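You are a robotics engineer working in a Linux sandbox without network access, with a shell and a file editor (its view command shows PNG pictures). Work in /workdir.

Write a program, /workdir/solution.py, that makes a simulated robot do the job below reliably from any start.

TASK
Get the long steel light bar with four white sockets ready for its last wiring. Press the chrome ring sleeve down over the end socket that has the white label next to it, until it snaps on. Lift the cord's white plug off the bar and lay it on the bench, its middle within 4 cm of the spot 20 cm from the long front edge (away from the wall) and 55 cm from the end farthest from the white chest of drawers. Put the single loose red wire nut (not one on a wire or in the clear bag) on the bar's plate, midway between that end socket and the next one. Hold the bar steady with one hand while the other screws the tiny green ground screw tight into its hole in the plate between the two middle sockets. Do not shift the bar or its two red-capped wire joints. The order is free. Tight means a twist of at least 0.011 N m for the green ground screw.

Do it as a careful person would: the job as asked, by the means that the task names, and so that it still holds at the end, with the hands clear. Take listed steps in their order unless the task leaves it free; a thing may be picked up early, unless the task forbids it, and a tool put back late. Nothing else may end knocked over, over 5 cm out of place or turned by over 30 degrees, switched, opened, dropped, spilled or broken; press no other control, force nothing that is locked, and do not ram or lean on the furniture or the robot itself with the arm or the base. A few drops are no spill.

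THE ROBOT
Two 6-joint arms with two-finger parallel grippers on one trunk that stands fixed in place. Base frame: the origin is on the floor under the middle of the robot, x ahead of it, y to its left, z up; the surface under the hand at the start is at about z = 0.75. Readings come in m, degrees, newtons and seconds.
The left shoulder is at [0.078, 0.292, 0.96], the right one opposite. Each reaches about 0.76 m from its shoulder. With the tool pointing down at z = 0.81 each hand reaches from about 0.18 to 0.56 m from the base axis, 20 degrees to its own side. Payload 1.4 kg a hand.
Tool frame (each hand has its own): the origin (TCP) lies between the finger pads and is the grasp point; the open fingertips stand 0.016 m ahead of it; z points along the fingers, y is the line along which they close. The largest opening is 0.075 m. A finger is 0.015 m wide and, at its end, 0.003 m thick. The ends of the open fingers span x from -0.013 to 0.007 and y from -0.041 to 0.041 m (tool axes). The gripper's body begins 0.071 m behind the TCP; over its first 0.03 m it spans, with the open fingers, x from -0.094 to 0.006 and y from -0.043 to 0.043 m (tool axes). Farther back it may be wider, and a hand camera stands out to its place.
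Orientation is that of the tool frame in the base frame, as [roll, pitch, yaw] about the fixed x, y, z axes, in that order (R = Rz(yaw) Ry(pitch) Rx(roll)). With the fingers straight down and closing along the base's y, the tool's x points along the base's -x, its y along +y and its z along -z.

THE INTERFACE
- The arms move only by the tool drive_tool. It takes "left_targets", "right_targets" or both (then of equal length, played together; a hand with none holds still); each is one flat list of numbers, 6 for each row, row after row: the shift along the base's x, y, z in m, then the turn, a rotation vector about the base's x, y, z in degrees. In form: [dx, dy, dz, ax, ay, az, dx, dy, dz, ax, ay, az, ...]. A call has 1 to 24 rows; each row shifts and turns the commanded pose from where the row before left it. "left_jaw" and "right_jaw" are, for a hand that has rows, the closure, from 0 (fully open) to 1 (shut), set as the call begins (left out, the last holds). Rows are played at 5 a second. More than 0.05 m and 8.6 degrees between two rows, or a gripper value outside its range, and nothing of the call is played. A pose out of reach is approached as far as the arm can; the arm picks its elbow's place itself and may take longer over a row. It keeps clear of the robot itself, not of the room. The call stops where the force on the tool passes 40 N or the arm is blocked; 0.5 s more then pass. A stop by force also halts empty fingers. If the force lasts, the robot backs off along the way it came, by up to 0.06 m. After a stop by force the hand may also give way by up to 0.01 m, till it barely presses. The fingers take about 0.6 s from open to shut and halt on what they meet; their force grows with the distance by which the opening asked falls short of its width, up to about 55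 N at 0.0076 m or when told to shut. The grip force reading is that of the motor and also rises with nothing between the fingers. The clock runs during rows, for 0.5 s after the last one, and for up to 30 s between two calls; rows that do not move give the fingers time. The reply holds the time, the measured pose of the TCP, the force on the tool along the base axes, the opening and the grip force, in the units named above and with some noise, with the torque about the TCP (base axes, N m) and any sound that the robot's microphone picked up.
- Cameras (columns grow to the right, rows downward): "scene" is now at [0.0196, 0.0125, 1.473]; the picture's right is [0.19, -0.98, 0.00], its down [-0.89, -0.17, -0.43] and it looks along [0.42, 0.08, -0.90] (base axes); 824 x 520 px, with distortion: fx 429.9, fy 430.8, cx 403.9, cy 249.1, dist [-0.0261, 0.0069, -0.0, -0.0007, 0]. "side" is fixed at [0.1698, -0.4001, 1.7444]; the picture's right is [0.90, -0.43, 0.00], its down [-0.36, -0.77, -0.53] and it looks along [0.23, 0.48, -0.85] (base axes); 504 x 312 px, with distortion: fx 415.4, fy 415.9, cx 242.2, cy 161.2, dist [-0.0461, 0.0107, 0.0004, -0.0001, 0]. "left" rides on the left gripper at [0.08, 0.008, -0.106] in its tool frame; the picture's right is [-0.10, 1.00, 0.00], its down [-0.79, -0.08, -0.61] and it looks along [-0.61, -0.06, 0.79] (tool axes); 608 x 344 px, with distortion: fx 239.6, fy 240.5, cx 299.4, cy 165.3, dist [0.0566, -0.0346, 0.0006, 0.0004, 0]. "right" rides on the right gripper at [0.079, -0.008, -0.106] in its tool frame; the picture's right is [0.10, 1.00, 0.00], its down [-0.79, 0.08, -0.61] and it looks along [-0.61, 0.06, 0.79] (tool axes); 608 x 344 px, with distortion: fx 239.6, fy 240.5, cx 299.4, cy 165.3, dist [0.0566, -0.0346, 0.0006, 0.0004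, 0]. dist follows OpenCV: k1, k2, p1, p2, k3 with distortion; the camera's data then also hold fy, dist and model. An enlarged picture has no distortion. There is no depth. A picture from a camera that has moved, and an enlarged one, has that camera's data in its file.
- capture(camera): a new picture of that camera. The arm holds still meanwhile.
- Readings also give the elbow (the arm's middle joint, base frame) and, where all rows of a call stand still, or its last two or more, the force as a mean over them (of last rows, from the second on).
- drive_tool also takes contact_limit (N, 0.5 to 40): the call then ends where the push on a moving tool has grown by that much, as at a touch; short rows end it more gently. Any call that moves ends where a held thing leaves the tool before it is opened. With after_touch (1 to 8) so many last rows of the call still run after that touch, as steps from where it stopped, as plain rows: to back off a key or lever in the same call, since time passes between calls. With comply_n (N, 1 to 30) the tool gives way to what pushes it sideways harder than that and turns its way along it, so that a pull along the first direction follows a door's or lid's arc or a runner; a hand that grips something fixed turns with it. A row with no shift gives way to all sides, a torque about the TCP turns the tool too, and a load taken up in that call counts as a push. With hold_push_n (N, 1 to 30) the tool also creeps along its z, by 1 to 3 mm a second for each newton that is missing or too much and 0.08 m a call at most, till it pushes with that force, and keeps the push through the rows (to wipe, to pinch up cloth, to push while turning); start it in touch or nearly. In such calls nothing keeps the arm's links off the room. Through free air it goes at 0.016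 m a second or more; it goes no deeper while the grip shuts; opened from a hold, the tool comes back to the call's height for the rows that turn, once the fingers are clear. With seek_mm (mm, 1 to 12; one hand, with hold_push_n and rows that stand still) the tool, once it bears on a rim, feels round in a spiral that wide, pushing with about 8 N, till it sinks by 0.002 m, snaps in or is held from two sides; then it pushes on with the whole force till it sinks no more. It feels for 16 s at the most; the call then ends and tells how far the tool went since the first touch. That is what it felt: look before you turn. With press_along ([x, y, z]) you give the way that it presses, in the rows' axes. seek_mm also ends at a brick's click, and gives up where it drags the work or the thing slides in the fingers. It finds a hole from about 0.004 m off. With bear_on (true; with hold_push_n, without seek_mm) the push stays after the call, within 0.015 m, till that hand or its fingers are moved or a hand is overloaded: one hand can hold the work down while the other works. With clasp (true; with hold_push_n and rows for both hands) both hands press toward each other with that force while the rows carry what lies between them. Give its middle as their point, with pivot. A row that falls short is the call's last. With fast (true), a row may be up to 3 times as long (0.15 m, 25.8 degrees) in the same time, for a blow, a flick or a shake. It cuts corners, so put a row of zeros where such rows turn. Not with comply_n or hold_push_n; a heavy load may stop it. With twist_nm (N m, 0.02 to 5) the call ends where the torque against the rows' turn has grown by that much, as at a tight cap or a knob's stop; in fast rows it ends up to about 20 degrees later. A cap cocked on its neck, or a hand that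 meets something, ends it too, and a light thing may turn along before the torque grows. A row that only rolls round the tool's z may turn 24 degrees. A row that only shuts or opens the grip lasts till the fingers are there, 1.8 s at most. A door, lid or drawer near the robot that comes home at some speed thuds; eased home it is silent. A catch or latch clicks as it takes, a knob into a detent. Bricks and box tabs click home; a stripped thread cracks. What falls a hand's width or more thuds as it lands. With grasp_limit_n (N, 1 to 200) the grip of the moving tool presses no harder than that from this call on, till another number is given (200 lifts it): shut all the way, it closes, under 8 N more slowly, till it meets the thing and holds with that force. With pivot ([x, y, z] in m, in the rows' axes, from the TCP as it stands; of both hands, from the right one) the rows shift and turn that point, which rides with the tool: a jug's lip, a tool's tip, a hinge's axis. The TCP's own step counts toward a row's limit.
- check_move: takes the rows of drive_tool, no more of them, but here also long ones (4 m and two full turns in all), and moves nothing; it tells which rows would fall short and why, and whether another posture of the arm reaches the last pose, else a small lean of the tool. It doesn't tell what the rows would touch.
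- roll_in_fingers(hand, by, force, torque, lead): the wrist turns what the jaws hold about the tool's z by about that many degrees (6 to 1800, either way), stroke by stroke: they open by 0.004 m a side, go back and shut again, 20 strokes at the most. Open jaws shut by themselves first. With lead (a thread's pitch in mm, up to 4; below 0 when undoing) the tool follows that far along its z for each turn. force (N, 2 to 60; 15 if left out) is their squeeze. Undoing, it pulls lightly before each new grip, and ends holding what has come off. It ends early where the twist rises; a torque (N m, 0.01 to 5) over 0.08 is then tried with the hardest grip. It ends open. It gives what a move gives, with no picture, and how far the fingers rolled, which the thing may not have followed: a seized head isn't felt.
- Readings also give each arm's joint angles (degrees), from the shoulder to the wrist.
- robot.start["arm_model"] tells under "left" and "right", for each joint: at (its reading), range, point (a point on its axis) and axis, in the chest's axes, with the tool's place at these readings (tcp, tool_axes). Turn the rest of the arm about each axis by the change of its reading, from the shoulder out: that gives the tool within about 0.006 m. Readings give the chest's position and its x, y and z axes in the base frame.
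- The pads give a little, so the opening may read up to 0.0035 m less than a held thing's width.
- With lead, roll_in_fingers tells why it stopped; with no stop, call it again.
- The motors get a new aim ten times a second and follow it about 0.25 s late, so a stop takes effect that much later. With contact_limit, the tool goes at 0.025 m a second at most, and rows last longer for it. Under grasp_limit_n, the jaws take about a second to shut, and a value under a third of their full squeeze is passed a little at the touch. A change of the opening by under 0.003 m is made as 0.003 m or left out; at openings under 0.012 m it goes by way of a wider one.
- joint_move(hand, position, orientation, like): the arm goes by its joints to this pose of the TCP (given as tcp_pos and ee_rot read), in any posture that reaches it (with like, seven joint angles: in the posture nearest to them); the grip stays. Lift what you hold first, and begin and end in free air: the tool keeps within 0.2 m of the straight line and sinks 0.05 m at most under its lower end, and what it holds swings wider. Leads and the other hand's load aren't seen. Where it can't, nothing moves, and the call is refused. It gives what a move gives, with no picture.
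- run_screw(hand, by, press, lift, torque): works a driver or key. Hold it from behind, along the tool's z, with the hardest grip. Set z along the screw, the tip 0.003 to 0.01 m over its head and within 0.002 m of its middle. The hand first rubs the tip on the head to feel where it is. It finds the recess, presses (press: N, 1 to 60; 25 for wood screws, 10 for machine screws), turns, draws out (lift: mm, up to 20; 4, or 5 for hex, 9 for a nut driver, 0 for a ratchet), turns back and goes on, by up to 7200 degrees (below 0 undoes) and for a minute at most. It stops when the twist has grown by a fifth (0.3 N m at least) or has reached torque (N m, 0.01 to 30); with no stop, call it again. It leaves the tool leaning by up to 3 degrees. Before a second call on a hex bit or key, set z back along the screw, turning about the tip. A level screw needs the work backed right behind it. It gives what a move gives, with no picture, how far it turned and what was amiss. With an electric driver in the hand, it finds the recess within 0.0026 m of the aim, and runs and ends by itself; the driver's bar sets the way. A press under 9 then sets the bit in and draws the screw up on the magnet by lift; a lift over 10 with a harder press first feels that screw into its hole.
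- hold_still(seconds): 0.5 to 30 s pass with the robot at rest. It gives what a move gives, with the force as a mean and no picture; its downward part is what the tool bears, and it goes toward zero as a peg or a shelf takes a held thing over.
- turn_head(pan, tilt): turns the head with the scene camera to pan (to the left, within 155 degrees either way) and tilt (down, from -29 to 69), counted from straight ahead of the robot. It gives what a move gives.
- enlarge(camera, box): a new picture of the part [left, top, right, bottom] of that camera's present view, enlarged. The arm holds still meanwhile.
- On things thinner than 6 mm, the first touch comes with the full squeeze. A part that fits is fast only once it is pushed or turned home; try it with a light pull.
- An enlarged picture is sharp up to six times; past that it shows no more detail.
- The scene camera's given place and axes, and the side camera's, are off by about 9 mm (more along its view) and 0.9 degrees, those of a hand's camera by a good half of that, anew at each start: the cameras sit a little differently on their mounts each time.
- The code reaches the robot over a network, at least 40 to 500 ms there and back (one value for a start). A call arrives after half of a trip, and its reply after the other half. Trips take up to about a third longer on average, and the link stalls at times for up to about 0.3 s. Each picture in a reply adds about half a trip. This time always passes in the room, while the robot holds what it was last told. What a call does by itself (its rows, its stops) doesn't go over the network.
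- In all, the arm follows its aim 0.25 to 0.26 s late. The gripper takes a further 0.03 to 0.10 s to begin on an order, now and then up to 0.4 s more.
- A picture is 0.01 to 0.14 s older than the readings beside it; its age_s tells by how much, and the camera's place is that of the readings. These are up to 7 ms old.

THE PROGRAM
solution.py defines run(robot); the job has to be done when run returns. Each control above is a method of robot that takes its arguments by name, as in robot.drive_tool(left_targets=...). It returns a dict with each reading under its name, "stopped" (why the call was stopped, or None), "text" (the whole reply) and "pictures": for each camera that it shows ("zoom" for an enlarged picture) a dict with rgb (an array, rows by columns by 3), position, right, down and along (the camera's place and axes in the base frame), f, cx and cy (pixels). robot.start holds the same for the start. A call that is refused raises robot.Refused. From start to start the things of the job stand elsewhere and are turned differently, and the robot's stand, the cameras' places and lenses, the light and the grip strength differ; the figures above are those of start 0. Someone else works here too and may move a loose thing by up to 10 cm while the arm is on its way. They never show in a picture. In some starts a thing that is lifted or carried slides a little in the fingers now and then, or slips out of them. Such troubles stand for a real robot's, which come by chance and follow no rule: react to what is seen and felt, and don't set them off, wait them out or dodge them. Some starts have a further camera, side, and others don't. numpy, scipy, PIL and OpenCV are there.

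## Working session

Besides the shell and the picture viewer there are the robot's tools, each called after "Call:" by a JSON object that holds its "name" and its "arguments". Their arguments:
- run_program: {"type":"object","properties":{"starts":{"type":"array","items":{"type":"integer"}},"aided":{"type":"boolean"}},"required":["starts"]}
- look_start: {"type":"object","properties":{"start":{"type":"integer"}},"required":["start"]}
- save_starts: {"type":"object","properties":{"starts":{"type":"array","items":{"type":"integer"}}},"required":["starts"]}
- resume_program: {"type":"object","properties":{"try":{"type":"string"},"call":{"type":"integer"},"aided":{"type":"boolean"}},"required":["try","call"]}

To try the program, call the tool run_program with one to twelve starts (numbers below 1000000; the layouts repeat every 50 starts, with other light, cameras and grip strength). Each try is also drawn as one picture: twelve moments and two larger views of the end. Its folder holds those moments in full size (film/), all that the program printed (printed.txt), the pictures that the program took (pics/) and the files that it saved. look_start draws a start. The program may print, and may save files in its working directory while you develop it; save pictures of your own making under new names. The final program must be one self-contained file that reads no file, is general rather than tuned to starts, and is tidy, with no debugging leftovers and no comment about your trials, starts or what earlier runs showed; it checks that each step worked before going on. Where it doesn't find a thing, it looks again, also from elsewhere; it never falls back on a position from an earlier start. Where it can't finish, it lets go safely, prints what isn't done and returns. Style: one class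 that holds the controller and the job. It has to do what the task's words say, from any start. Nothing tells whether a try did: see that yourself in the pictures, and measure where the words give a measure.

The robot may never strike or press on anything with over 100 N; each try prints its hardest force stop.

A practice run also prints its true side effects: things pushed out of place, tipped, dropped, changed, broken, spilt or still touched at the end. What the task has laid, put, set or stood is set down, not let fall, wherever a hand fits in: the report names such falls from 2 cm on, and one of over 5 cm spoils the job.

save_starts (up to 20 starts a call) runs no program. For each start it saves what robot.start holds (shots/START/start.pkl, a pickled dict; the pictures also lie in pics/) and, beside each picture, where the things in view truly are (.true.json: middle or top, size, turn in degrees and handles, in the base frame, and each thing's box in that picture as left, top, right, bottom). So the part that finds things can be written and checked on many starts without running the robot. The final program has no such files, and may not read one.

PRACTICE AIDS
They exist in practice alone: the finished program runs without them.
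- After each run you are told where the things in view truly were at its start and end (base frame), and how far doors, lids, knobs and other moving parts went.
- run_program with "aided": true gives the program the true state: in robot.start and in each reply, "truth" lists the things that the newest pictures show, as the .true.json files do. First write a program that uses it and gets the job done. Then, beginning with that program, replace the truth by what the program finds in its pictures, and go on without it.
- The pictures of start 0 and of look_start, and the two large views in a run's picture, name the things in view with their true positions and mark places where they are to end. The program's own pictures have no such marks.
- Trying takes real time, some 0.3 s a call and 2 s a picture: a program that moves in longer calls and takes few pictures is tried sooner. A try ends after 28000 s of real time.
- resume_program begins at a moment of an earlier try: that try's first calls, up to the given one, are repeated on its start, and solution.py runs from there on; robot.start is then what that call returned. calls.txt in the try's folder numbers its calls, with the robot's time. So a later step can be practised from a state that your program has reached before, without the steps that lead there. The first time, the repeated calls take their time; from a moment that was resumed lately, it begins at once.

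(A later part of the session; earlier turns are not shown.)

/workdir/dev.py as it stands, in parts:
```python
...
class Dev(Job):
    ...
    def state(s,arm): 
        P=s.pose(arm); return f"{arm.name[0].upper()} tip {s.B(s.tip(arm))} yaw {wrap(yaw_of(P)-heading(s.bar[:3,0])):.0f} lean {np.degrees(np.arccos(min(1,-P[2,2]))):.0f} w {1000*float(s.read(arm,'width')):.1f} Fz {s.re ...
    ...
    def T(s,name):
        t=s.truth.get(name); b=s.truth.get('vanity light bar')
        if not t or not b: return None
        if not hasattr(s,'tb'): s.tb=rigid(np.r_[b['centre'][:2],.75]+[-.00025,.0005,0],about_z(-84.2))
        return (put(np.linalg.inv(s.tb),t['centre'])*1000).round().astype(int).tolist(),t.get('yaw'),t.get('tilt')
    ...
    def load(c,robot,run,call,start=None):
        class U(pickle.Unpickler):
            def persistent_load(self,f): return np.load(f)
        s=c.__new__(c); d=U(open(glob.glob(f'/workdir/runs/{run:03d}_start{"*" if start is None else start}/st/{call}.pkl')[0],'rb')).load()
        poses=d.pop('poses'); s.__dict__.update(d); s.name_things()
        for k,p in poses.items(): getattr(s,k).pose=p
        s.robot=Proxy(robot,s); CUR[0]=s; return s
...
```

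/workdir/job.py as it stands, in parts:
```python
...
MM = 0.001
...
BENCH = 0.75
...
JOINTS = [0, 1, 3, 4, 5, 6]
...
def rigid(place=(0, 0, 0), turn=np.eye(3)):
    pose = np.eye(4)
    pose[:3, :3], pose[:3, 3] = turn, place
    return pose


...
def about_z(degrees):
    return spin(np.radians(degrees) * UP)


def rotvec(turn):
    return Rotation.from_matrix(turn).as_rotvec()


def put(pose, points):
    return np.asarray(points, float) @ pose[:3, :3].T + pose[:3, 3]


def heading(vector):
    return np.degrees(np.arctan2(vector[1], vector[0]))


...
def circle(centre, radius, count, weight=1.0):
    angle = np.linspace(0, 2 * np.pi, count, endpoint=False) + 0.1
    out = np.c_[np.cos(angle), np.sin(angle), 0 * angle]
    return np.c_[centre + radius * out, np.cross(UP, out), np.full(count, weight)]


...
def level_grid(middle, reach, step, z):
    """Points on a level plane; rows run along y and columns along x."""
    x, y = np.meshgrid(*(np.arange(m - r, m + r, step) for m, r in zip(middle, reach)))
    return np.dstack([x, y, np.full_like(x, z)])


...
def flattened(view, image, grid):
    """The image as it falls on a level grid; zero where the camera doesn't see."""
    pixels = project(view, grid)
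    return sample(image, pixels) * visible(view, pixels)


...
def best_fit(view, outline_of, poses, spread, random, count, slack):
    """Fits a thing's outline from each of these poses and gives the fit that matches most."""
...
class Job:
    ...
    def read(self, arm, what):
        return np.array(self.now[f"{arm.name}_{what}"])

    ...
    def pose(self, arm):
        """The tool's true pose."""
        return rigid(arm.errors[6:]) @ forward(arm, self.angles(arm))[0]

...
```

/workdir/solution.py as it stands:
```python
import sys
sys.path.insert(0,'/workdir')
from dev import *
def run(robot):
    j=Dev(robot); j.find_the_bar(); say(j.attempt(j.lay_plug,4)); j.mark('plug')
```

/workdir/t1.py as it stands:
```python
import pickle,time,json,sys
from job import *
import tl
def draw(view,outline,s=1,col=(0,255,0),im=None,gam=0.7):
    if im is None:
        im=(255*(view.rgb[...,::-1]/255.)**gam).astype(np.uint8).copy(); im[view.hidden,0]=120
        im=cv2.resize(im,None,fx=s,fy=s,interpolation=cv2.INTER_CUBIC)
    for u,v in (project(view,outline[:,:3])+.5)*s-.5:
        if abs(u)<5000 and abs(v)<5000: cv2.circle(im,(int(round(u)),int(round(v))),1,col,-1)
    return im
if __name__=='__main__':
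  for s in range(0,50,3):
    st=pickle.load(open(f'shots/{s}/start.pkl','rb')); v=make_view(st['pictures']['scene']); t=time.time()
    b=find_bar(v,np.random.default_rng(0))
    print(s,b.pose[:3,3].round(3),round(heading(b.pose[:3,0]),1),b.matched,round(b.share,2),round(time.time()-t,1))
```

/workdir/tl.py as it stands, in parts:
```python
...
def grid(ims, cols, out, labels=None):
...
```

View /workdir/v/b.png

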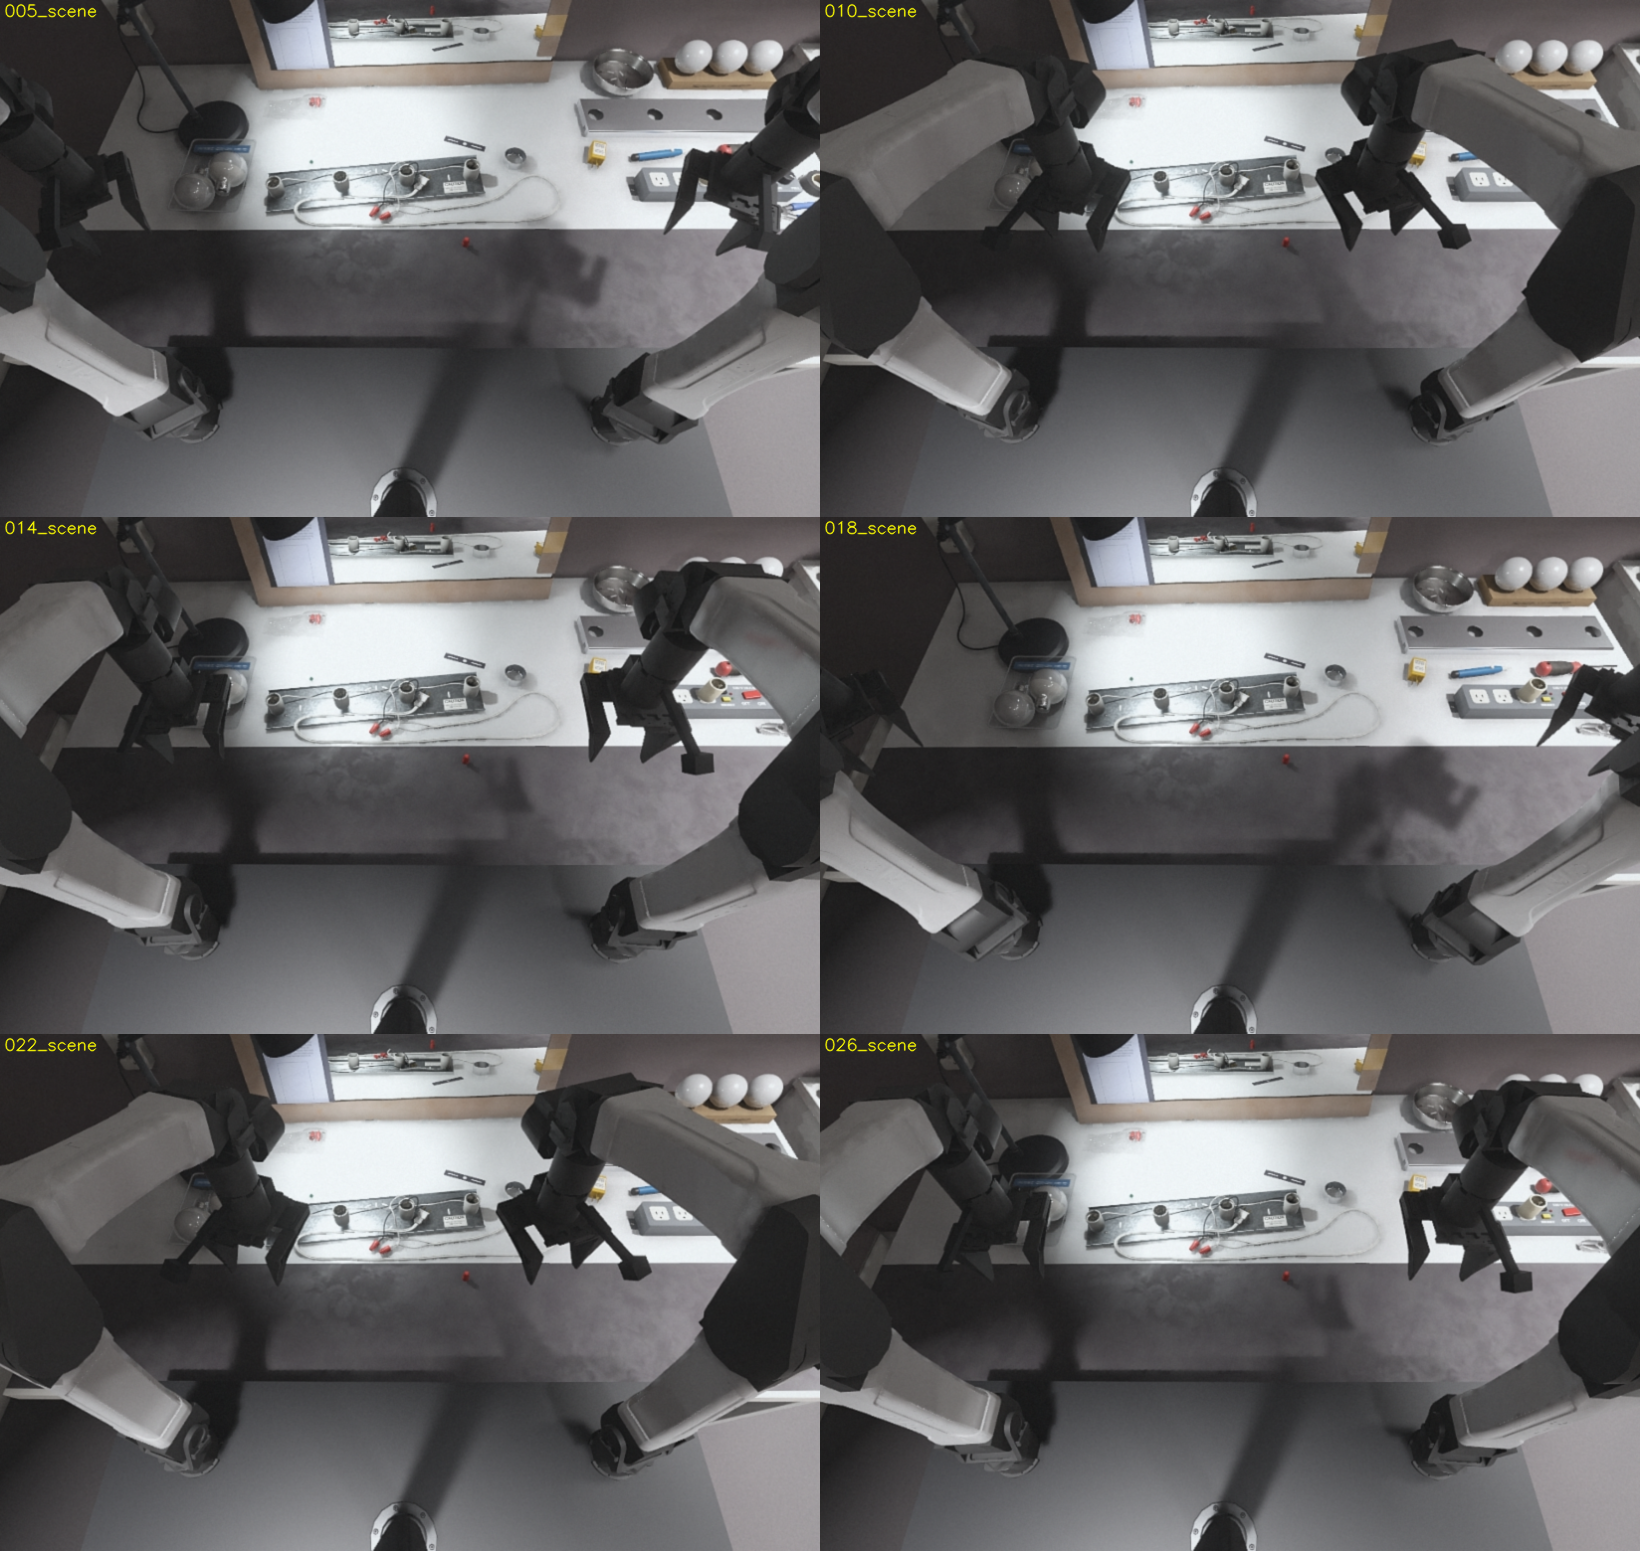

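View /workdir/runs/037_start4/film.png

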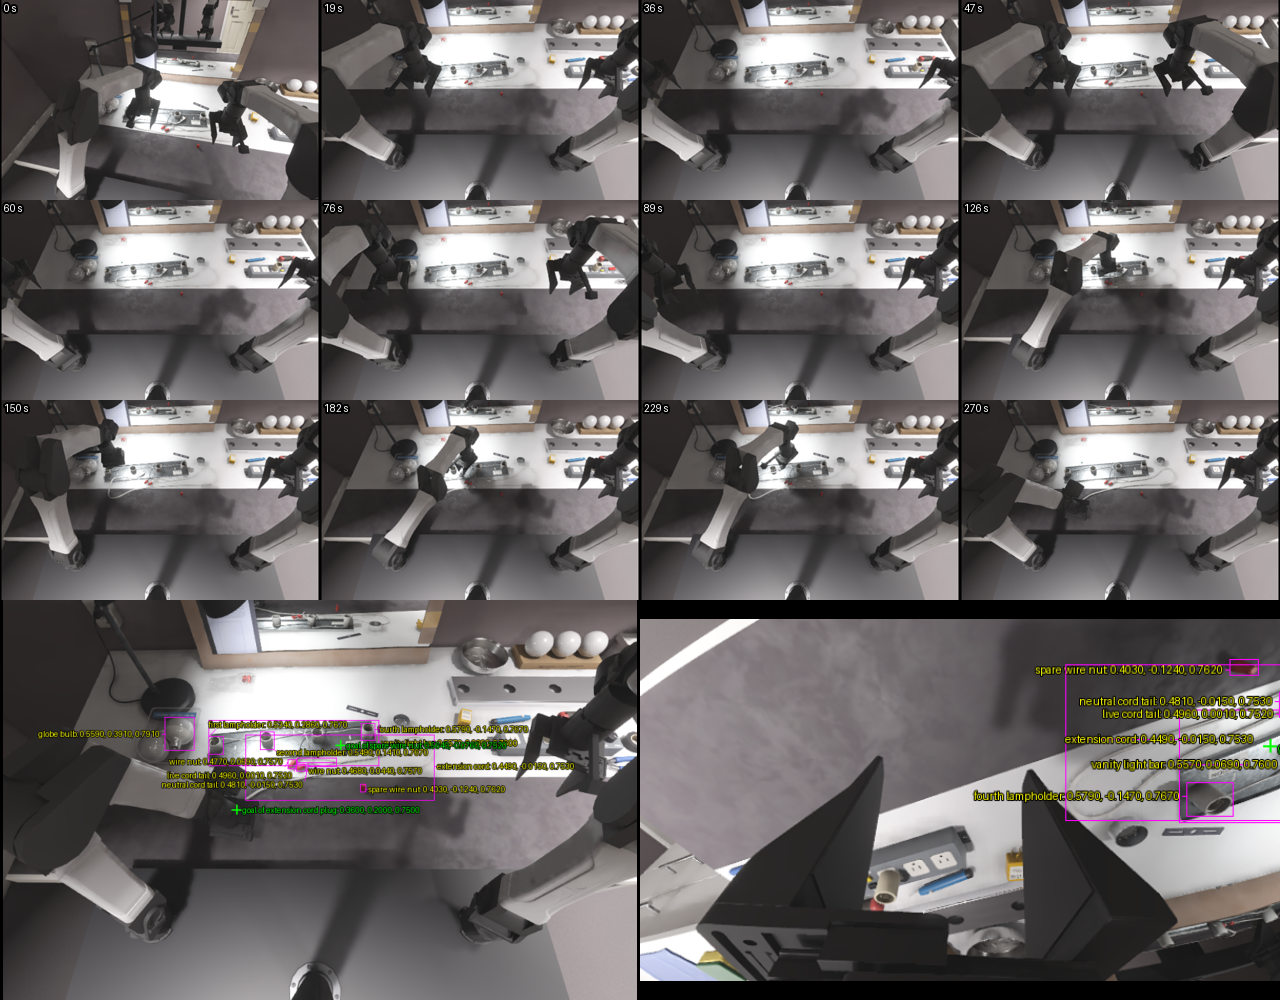

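```bash
cd /workdir; cat > t13.py <<'E'
import sys
from dev import *
run,start,a,b=map(int,sys.argv[1:5]); side=sys.argv[5] if len(sys.argv)>5 else 'left'
class R: start={}
for c in range(a,b+1):
    try: j=Dev.load(R,run,c,start)
    except Exception as e: continue
    arm=getattr(j,side)
    print(c,j.state(arm),'F',j.read(arm,'ft_force'),'T',j.read(arm,'wrist_torque').round(2).tolist(),'q',j.read(arm,'joint angles')[JOINTS],(j.now.get('stopped') or '')[:20])
E
python t13.py 37 4 63 109; python - <<'E'
from dev import *
class R: start={}
j=Dev.load(R,37,68,4); print(np.degrees(j.left.limits).T); print(j.now['text'])
E
```

```text
63 L tip [-22.7 -24.5 120.1] yaw 46 lean 22 w 32.3 Fz 0.0 F [-3.8  1.9  0. ] T [-0.01, 0.02, 0.01] q [25.9 42.2 68.2 44.2 90.3 -9.9] 
64 L tip [-23.  -19.3  67. ] yaw 46 lean 9 w 32.3 Fz -1.2 F [-12.1   7.4  -1.2] T [-0.04, -0.02, -0.02] q [ 27.   68.7  29.7  70.5  94.4 -10.1] 
65 L tip [-28.3 -22.4  67.4] yaw 46 lean 8 w 32.3 Fz -1.2 F [-12.1   7.4  -1.2] T [-0.04, -0.02, -0.02] q [ 27.   68.7  29.7  70.5  94.4 -10.1] 
66 L tip [-28.1 -22.2  67.7] yaw 46 lean 9 w 32.3 Fz -1.2 F [-12.1   7.4  -1.2] T [-0.04, -0.02, -0.02] q [ 27.   68.7  29.7  70.5  94.4 -10.1] 
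67 L tip [-26.  -23.8  23.1] yaw 46 lean 7 w 32.3 Fz -2.0 F [ 3.5 -1.1 -2. ] T [0.04, 0.1, 0.01] q [ 27.6  75.8  25.4  69.6  95.3 -10.1] 
68 L tip [-34.4 -34.8  12.1] yaw 46 lean 6 w 32.3 Fz -1.5 F [-3.9  2.2 -1.5] T [-0.01, 0.09, -0.01] q [ 27.5  77.1  25.7  71.4  95.3 -10.1] stopped in row 4 (le
69 L tip [-25.6 -24.1  16.1] yaw 45 lean 7 w 32.3 Fz -1.4 F [10.3 -5.  -1.4] T [0.03, 0.05, -0.04] q [ 27.6  75.4  27.8  67.6  95.  -10.3] 
70 L tip [-36.7 -40.4  10.4] yaw 46 lean 5 w 32.3 Fz -0.9 F [ 7.7 -4.6 -0.9] T [-0.01, 0.06, -0.02] q [ 27.5  76.8  26.9  71.8  95.  -10.3] stopped in row 6 (le
71 L tip [-24.1 -21.8  30.2] yaw 46 lean 8 w 32.3 Fz -0.1 F [-15.9   8.4  -0.1] T [-0.03, -0.07, 0.02] q [ 27.5  74.7  26.   69.3  94.9 -10.3] 
72 L tip [-34.2 -36.3  10. ] yaw 46 lean 5 w 32.3 Fz -1.3 F [ 9.  -5.2 -1.3] T [0.01, 0.11, 0.02] q [ 27.5  77.   26.5  71.   94.9 -10.3] stopped in row 3 (le
73 L tip [-25.3 -23.   17.3] yaw 45 lean 7 w 32.3 Fz -0.3 F [ 7.9 -4.7 -0.3] T [0.01, 0.03, 0.03] q [ 27.5  76.4  25.7  68.7  94.9 -10.4] 
74 L tip [-32.8 -33.2  16.7] yaw 45 lean 6 w 32.3 Fz 0.7 F [ 7.9 -4.7  0.7] T [0.02, 0.13, 0.01] q [ 27.4  76.1  26.6  70.8  94.9 -10.4] stopped in row 4 (le
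75 L tip [-38.6 -40.8   7. ] yaw 46 lean 5 w 32.3 Fz 0.3 F [ 2.  -1.1  0.3] T [-0.08, -0.01, -0.07] q [ 27.4  77.4  26.6  72.   94.9 -10.3] stopped in row 6 (le
76 L tip [-37.8 -41.    8. ] yaw 45 lean 5 w 32.3 Fz -0.1 F [-10.8   4.9  -0.1] T [0.01, 0.0, 0.0] q [ 27.4  77.6  25.9  72.4  94.8 -10.5] stopped in row 11 (l
77 L tip [-27.1 -26.3  22.8] yaw 45 lean 7 w 32.3 Fz -0.1 F [-13.4   8.2  -0.1] T [0.02, 0.03, -0.02] q [ 27.5  75.6  26.   69.8  94.8 -10.5] 
78 L tip [-35.  -36.7  11. ] yaw 45 lean 5 w 32.3 Fz 0.2 F [ 6.7 -3.8  0.2] T [-0.02, 0.09, -0.02] q [ 27.4  76.8  26.5  71.2  94.8 -10.5] stopped in row 2 (le
79 L tip [-37.  -41.5  10.1] yaw 45 lean 5 w 32.3 Fz -1.2 F [ 5.  -3.2 -1.2] T [0.03, 0.12, -0.03] q [ 27.5  76.   28.6  70.9  94.7 -10.5] stopped in row 11 (l
80 L tip [-33.8 -38.6  12.4] yaw 45 lean 5 w 32.3 Fz -1.2 F [11.  -5.7 -1.2] T [0.03, 0.15, -0.03] q [ 27.6  76.5  27.   71.3  94.8 -10.5] stopped in row 10 (l
81 L tip [-38.1 -41.1   9. ] yaw 45 lean 5 w 32.3 Fz 0.4 F [ 2.  -1.7  0.4] T [0.0, 0.06, -0.03] q [ 27.4  77.5  25.8  72.6  94.7 -10.5] stopped in row 9 (le
82 L tip [-36.8 -42.4  12.3] yaw 45 lean 5 w 32.3 Fz 0.4 F [ 2.  -1.7  0.4] T [0.0, 0.06, -0.03] q [ 27.4  77.5  25.8  72.6  94.7 -10.5] stopped in row 9 (le
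83 L tip [-37.  -42.6  12.3] yaw 45 lean 5 w 32.3 Fz 0.4 F [ 2.  -1.7  0.4] T [0.0, 0.06, -0.03] q [ 27.4  77.5  25.8  72.6  94.7 -10.5] stopped in row 9 (le
84 L tip [-26.1 -26.5   8.9] yaw 45 lean 7 w 32.3 Fz -0.4 F [-0.1 -0.4 -0.4] T [0.0, 0.03, 0.02] q [ 27.4  76.7  26.9  67.2  94.8 -10.5] 
85 L tip [-21.2 -20.1  11.7] yaw 45 lean 9 w 32.3 Fz 0.4 F [-9.1  4.7  0.4] T [-0.04, -0.03, 0.03] q [ 27.5  76.1  27.3  65.4  94.9 -10.5] 
86 L tip [-20.5 -19.5   8.3] yaw 45 lean 9 w 32.3 Fz 1.6 F [-6.9  4.4  1.6] T [-0.06, 0.0, -0.01] q [ 27.5  76.4  27.4  64.9  94.9 -10.5] 
87 L tip [-20.1 -18.9   6.9] yaw 45 lean 9 w 32.3 Fz 1.4 F [-0.9  0.9  1.4] T [-0.03, 0.02, -0.02] q [ 27.5  76.9  26.8  65.   94.9 -10.5] 
88 L tip [-21.2 -20.4   4.6] yaw 45 lean 8 w 32.3 Fz 2.3 F [ 8.5 -5.   2.3] T [-0.06, 0.14, 0.01] q [ 27.5  76.4  28.3  64.2  94.9 -10.5] 
89 L tip [-21.6 -21.6   5.1] yaw 45 lean 8 w 22.2 Fz 1.2 F [-8.8  4.1  1.2] T [-0.05, -0.04, -0.02] q [ 27.5  75.1  30.8  63.   94.8 -10.6] 
90 L tip [-22.6 -22.2  31.6] yaw 45 lean 8 w 22.2 Fz 1.1 F [-6.9  3.9  1.1] T [-0.04, -0.05, 0.02] q [ 27.5  74.7  25.6  68.7  94.8 -10.7] 
91 L tip [-44.1 -51.6  19.5] yaw 40 lean 6 w 22.2 Fz -2.8 F [13.9 -7.1 -2.8] T [0.01, 0.09, 0.05] q [ 27.6  61.5  54.8  54.8  94.4 -16.1] 
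92 L tip [ -96.2 -131.9   51.1] yaw 15 lean 10 w 22.2 Fz -0.4 F [ 3.2 -0.8 -0.4] T [0.02, 0.0, 0.02] q [ 27.9  29.5 105.4  30.5  89.9 -39.5] 
93 L tip [-180.6 -253.6   33.5] yaw -15 lean 9 w 22.2 Fz -1.9 F [ 3.8 -5.  -1.9] T [0.05, 0.04, 0.1] q [ 27.5   4.  147.5  15.9  85.8 -69.9] 
94 L tip [-179.3 -251.8   12.3] yaw -15 lean 9 w 22.2 Fz 1.7 F [-0.1 -0.5  1.7] T [0.02, 0.01, -0.03] q [ 27.6   9.2 149.    8.9  86.1 -69.7] 
95 L tip [-179.1 -250.3   11.1] yaw -14 lean 9 w 22.2 Fz 1.7 F [-0.1 -0.5  1.7] T [0.02, 0.01, -0.03] q [ 27.6   9.2 149.    8.9  86.1 -69.7] 
96 L tip [-180.6 -253.3    9.3] yaw -14 lean 9 w 22.2 Fz 1.5 F [-1.2 -1.   1.5] T [-0.02, 0.13, -0.02] q [ 27.5   9.4 149.5   8.2  86.1 -69.7] 
97 L tip [-180.9 -253.     9. ] yaw -14 lean 9 w 22.2 Fz 4.4 F [-0.4 -2.   4.4] T [0.09, 0.21, 0.03] q [ 27.5   9.4 149.6   8.   86.1 -69.7] 
98 L tip [-181.1 -252.2    8.6] yaw -14 lean 9 w 22.2 Fz 6.4 F [-0.8 -1.7  6.4] T [0.08, 0.2, 0.04] q [ 27.4   9.5 149.7   7.8  86.2 -69.7] 
99 L tip [-181.1 -251.6    8. ] yaw -14 lean 10 w 22.2 Fz 10.1 F [-2.7 -2.1 10.1] T [0.08, 0.33, 0.09] q [ 27.4   9.5 149.9   7.2  86.3 -69.8] 
100 L tip [-181.2 -251.3    7.9] yaw -14 lean 10 w 22.2 Fz 12.0 F [-1.2 -2.6 12. ] T [0.09, 0.32, 0.05] q [ 27.4   9.5 150.2   6.5  86.4 -69.8] 
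101 L tip [-181.2 -250.8    7.4] yaw -14 lean 10 w 22.4 Fz 14.0 F [-3.  -0.9 14. ] T [0.1, 0.43, 0.04] q [ 27.4   9.6 150.4   6.1  86.5 -69.8] 
102 L tip [-181.1 -250.     7.4] yaw -14 lean 10 w 22.4 Fz 16.6 F [-1.3 -1.  16.6] T [0.1, 0.47, 0.07] q [ 27.5   9.6 150.5   5.6  86.7 -69.8] 
103 L tip [-180.8 -249.6    7.2] yaw -14 lean 11 w 22.4 Fz 19.8 F [-1.2 -0.5 19.8] T [0.17, 0.53, 0.01] q [ 27.7   9.4 150.9   4.9  86.9 -69.6] 
104 L tip [-180.9 -249.4    7.1] yaw -14 lean 11 w 22.4 Fz 22.3 F [-2.7 -1.6 22.3] T [0.18, 0.62, 0.05] q [ 27.7   9.3 151.2   4.4  87.1 -69.6] 
105 L tip [-180.8 -249.4    6.7] yaw -14 lean 11 w 22.4 Fz 28.3 F [-5.5 -1.9 28.3] T [0.19, 0.74, 0.03] q [ 27.9   9.2 151.8   3.5  87.4 -69.4] 
106 L tip [-180.7 -249.7    6.4] yaw -15 lean 12 w 22.4 Fz 29.8 F [-4.9 -0.6 29.8] T [0.22, 0.7, 0.06] q [ 28.1   9.1 152.1   3.   87.6 -69.3] 
107 L tip [-181.6 -251.     4.8] yaw -14 lean 12 w 22.4 Fz 31.0 F [-4.9 -0.9 31. ] T [0.2, 0.7, 0.06] q [ 28.4   9.3 152.6   2.3  87.8 -69. ] 
108 L tip [-181.8 -251.5    3.9] yaw -14 lean 12 w 22.4 Fz 35.2 F [-6.3 -0.9 35.2] T [0.28, 0.76, 0.02] q [ 28.4   9.4 152.8   1.9  87.8 -69. ] 
109 L tip [-179.  -242.    11.8] yaw -15 lean 13 w 42.2 Fz 2.0 F [0.6 0.  2. ] T [0.04, -0.02, 0.0] q [ 28.5   8.1 152.1   2.1  88.9 -69.3] 
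[[-148.  -88.    2.  -88.    2. -118.]
 [ 173.  118.  175.   88.  178.  118.]]
time_s: 173.2
left_tcp_pos: [0.5235, 0.0847, 0.7809]
left_ee_rot: [173.8, 4.8, 142.4]
left_ft_force: [-3.9, 2.2, -1.5]
left_wrist_torque: [-0.01, 0.09, -0.01]
left_width: 0.0323
left_grasp_force: 0.1
left_joint angles: [27.5, 77.1, 0.0, 25.7, 71.4, 95.3, -10.1]
left_elbow: [0.3059, 0.172, 1.0189]
right_tcp_pos: [0.3011, -0.4382, 0.9669]
right_ee_rot: [-179.8, 0.6, 149.7]
right_ft_force: [-0.5, 0.2, 0.7]
right_wrist_torque: [-0.04, -0.01, -0.01]
right_width: 0.075
right_grasp_force: 0.2
right_joint angles: [-29.8, 10.3, 0.0, 96.2, 72.8, 90.2, 0.5]
right_elbow: [0.118, -0.3331, 1.2202]
left joints allow a turn about the tool's z of: [110.0, -130.0]
chest position: [-0.0001, -0.0001, 0.96]
chest axes: [[1.0, 0.0, 0.0], [0.0, 1.0, 0.0], [0.0, 0.0, 1.0]]
head pan, tilt: [0.1, 62.0]
stops so far: 1, the hardest at 40 N
stopped in row 4 (left hand): the force on the tool passed its limit at 40 N (the readings are from after the stop); the commanded pose is now the measured one
```

```bash
cd /workdir; cat t12.py | head -40; python - <<'E'
from dev import *
from tl import *
ims=[]
for s in (2,4,6):
    d=pickle.load(open(f'runs/036_start{s}/data.pkl','rb'))
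    print(type(d), d.keys() if isinstance(d,dict) else len(d))
E
cat runs/036_start2/solution.py
```

```text
from t9 import *
import time
np.set_printoptions(precision=1,suppress=True)
rnd=np.random.default_rng(0)
TB=rigid([0.50675,0.0695,0.75],about_z(-84.2))
for s in D:
    v=D[s]['overview']; bar=D[s]['bar']; c=bar[:3,3]; B=lambda p:put(np.linalg.inv(bar),p)*1000
    t=time.time(); r=find_sleeve(v,c,.45,rnd); print(s,'sleeve',B(r.pose[:3,3]),r.matched,round(r.share,2),round(time.time()-t,1))
    t=time.time(); r=find_plug(v,c,.25,rnd); print('  plug',B(r.pose[:3,3]),round(heading(r.pose[:3,0])),r.matched,round(r.share,2),round(r.score,3),round(time.time()-t,1)); del v.tint
    t=time.time(); print('  nuts',[(B(n.pose[:3,3]),n.upright,round(n.share,2)) for n in find_nuts(v)],round(time.time()-t,1))
    r=find_screw(v,c,.5); print('  screw',round(r[0],2),B(r[1]),round(r[2]*1000,1))
print([put(np.linalg.inv(TB),p)*1000 for p in ([.57,-.25,.75],[.506,-.038,.76],[.57,.22,.756])])
from dev import Dev,w0
j=Dev.load(Record(start={}),31,33)
for f in sorted(glob.glob('runs/031_start0/d*plug.pkl'))+['runs/035_start0/d027_plug.pkl']:
    v=pickle.load(open(f,'rb')); t=time.time(); r=find_plug(v,w0(j,[.5,.03,.75]),.1,rnd); print(put(np.linalg.inv(j.bar),r.pose[:3,3])*1000,round(heading(r.pose[:3,0])),r.matched,round(r.share,2),round(r.score,3),round(time.time()-t,1))
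<class 'dict'> dict_keys(['bar', 'overview', (0, 58), 'truth', 'wide', (0, 69), (50, 50), (80, 60), (-60, 55)])
<class 'dict'> dict_keys(['bar', 'overview', (0, 58), 'truth', 'wide', (0, 69), (50, 50), (80, 60), (-60, 55)])
<class 'dict'> dict_keys(['bar', 'overview', (0, 58), 'truth', 'wide', (0, 69), (50, 50), (80, 60), (-60, 55)])
import sys
sys.path.insert(0,'/workdir')
from dev import *
def run(robot):
    j=Job(robot); out={}
    j.survey(); out['bar']=j.bar; out['overview']=j.overview
    for pan,tilt in ((0,58),(0,69),(50,50),(80,60),(-60,55)):
        j.call('turn_head',pan=pan,tilt=tilt); r=robot.capture(camera='scene'); out[pan,tilt]=make_view(r['pictures']['scene'])
        if (pan,tilt)==(0,58):
            out['truth']=r.get('truth')
            out['wide']=j.enlarged('scene',out[pan,tilt],j.bar[:3,3]*[1,1,1]+[0,-.05,0],1.4)
    pickle.dump(out,open('data.pkl','wb'))
```

```bash
cd /workdir; python - <<'E'
from dev import *
from tl import *
ims=[];lab=[]
for s in (2,4,5):
    d=pickle.load(open(f'runs/036_start{s}/data.pkl','rb'))
    for k in ((50,50),(80,60),(-60,55)):
        ims.append(cv2.resize(d[k].rgb[...,::-1],None,fx=.72,fy=.72,interpolation=cv2.INTER_AREA)); lab.append(f'{s} {k}')
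grid(ims,3,'v/b.png',lab)
E
```

```text
(no output)
```

View /workdir/v/b.png

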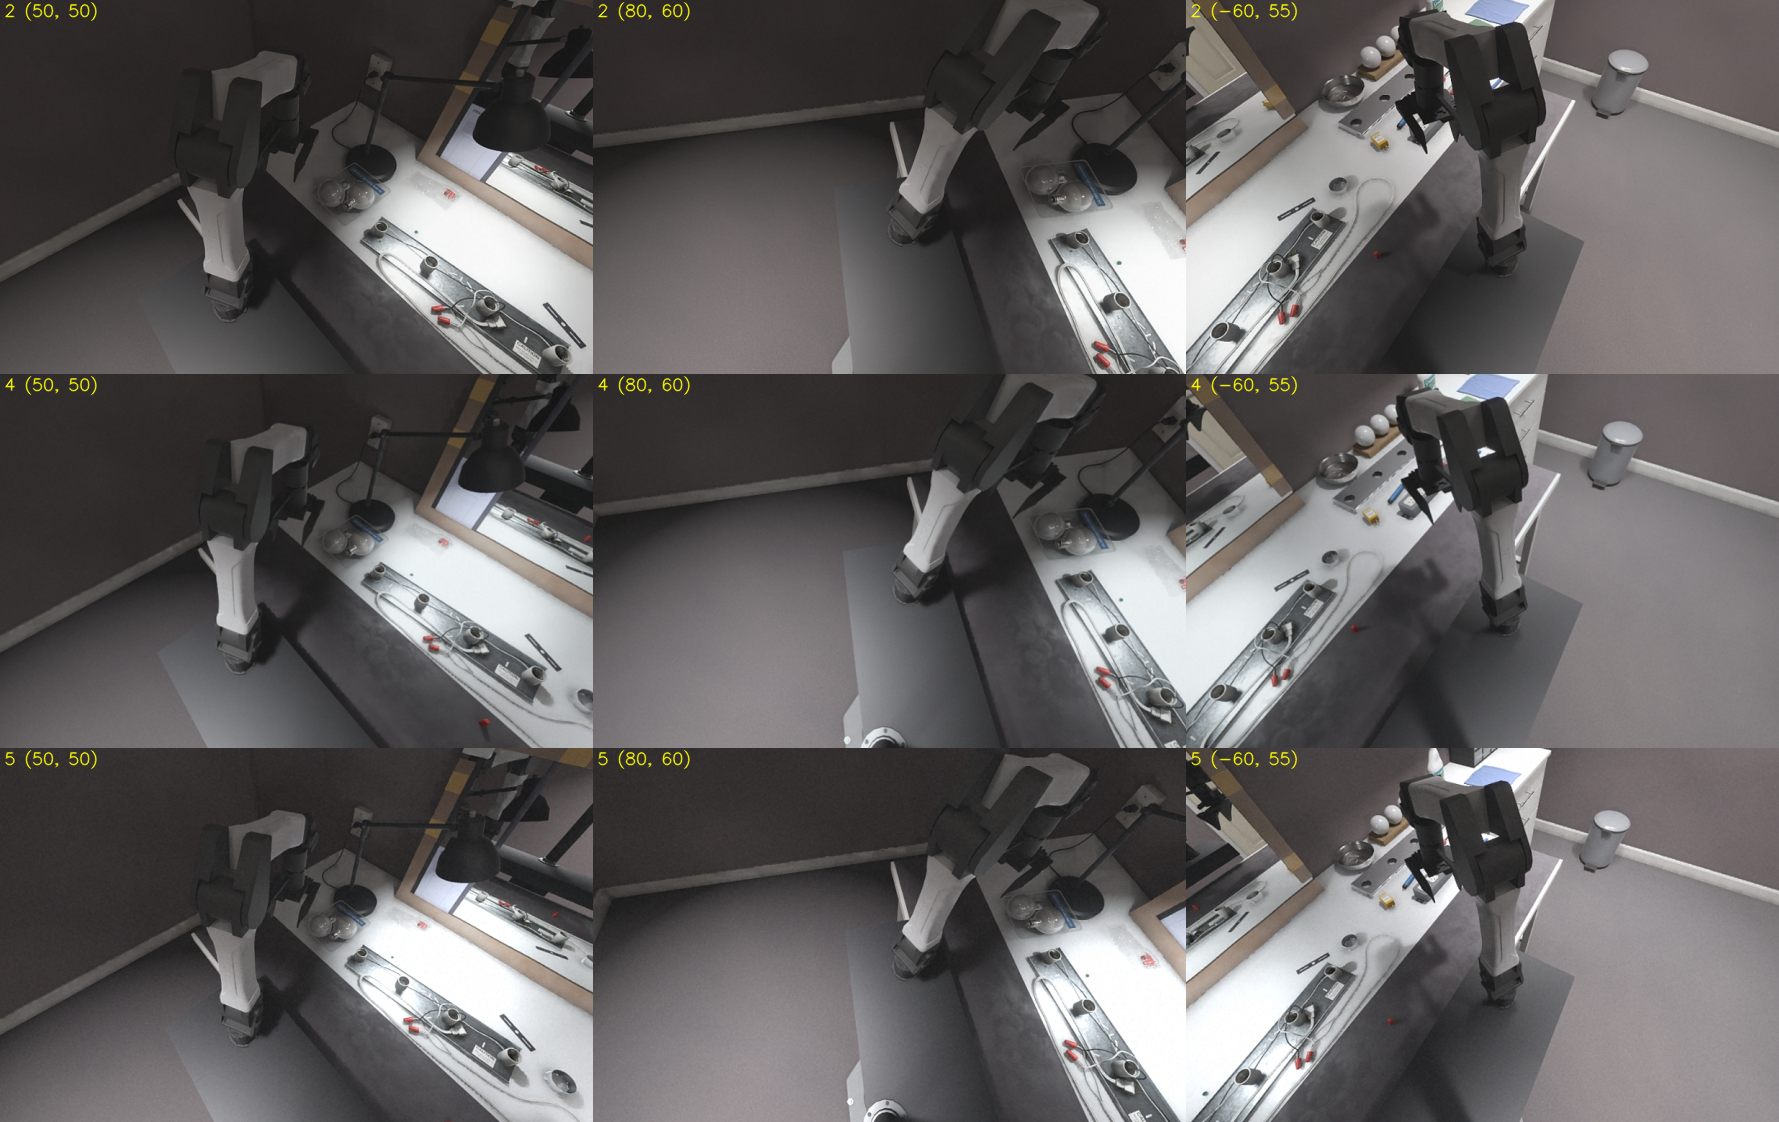

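```bash
cd /workdir; cat > t14.py <<'E'
from dev import *
from tl import *
rnd=np.random.default_rng(0)
SH={2:(0,-.05),3:(0,0),4:(.05,0),5:(0,0),6:(.05,.05)}
ims=[]
for s in (2,3,4,5,6):
    d=pickle.load(open(f'runs/036_start{s}/data.pkl','rb'))
    w=d['wide']; bar=d['bar']
    best=best_fit(w,bar_outline,[bar],np.diag([8,8,10,15,15,15])*MM,rnd,20000,1)
    B=rigid([*best.pose[:2,3],BENCH],about_z(heading(best.pose[:3,0])))
    C=np.linalg.inv(w.pose)@B@np.linalg.inv(best.pose)@w.pose
    tc=[t for t in d['truth'] if t['name']=='vanity light bar'][0]['centre']
    TBs=rigid([tc[0],tc[1],.75],about_z(-84.2)); sh=np.array(tc)[:2]-[.507,.069]
    print(s,best.matched,'shift',sh.round(3).tolist(),'C',C[:3,3]*1000,np.degrees(rotvec(C[:3,:3])),'bar err',(B[:2,3]-tc[:2])*1000,round(heading(B[:3,0])+84.2,2))
    row=[]
    for k in ((80,60),(-60,55),(50,50)):
        v=d[k]; v.pose=v.pose@C
        g=level_grid((.45,0),(.5,1.2),4*MM,BENCH)
        f=flattened(v,v.rgb.astype(np.float32).mean(2),put(B@np.linalg.inv(TBs),g+[*sh,0]))
        im=cv2.cvtColor((np.sqrt(f.T[::-1,::-1]/255)*255).astype(np.uint8).copy(),cv2.COLOR_GRAY2BGR)
        P=lambda x,y:(int(im.shape[1]-1-(y+1.2)/.004),int(im.shape[0]-1-(x+.05)/.004))
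        for y in (-1,-.3,0,.3): cv2.circle(im,P(.115,y),1,(0,0,255))
        for x in (.115,.3,.85): cv2.circle(im,P(x,.74),1,(0,0,255))
        ims.append(im)
grid(ims,3,'v/b.png')
E
python t14.py
```

```text
2 432 shift [0.0, -0.05] C [-10.8  13.9   8.5] [ 0.6  0.7 -0.5] bar err [-16.4  10.8] 0.45
3 390 shift [0.0, 0.0] C [0.5 7.8 9.5] [ 0.1 -0.   0. ] bar err [-2.   1.4] 0.56
4 315 shift [0.05, 0.0] C [ 5.2 -4.9 -3.7] [-0.2 -0.3  0.2] bar err [19.5 -7.3] 0.23
5 367 shift [0.0, 0.0] C [ 7.7 14.2 21.7] [ 0.  -0.5  0.3] bar err [-9.2 -1.9] 0.62
6 338 shift [0.05, 0.05] C [2.5 4.3 4.5] [ 0.1 -0.2  0.1] bar err [-14.9   2.3] 0.83
```

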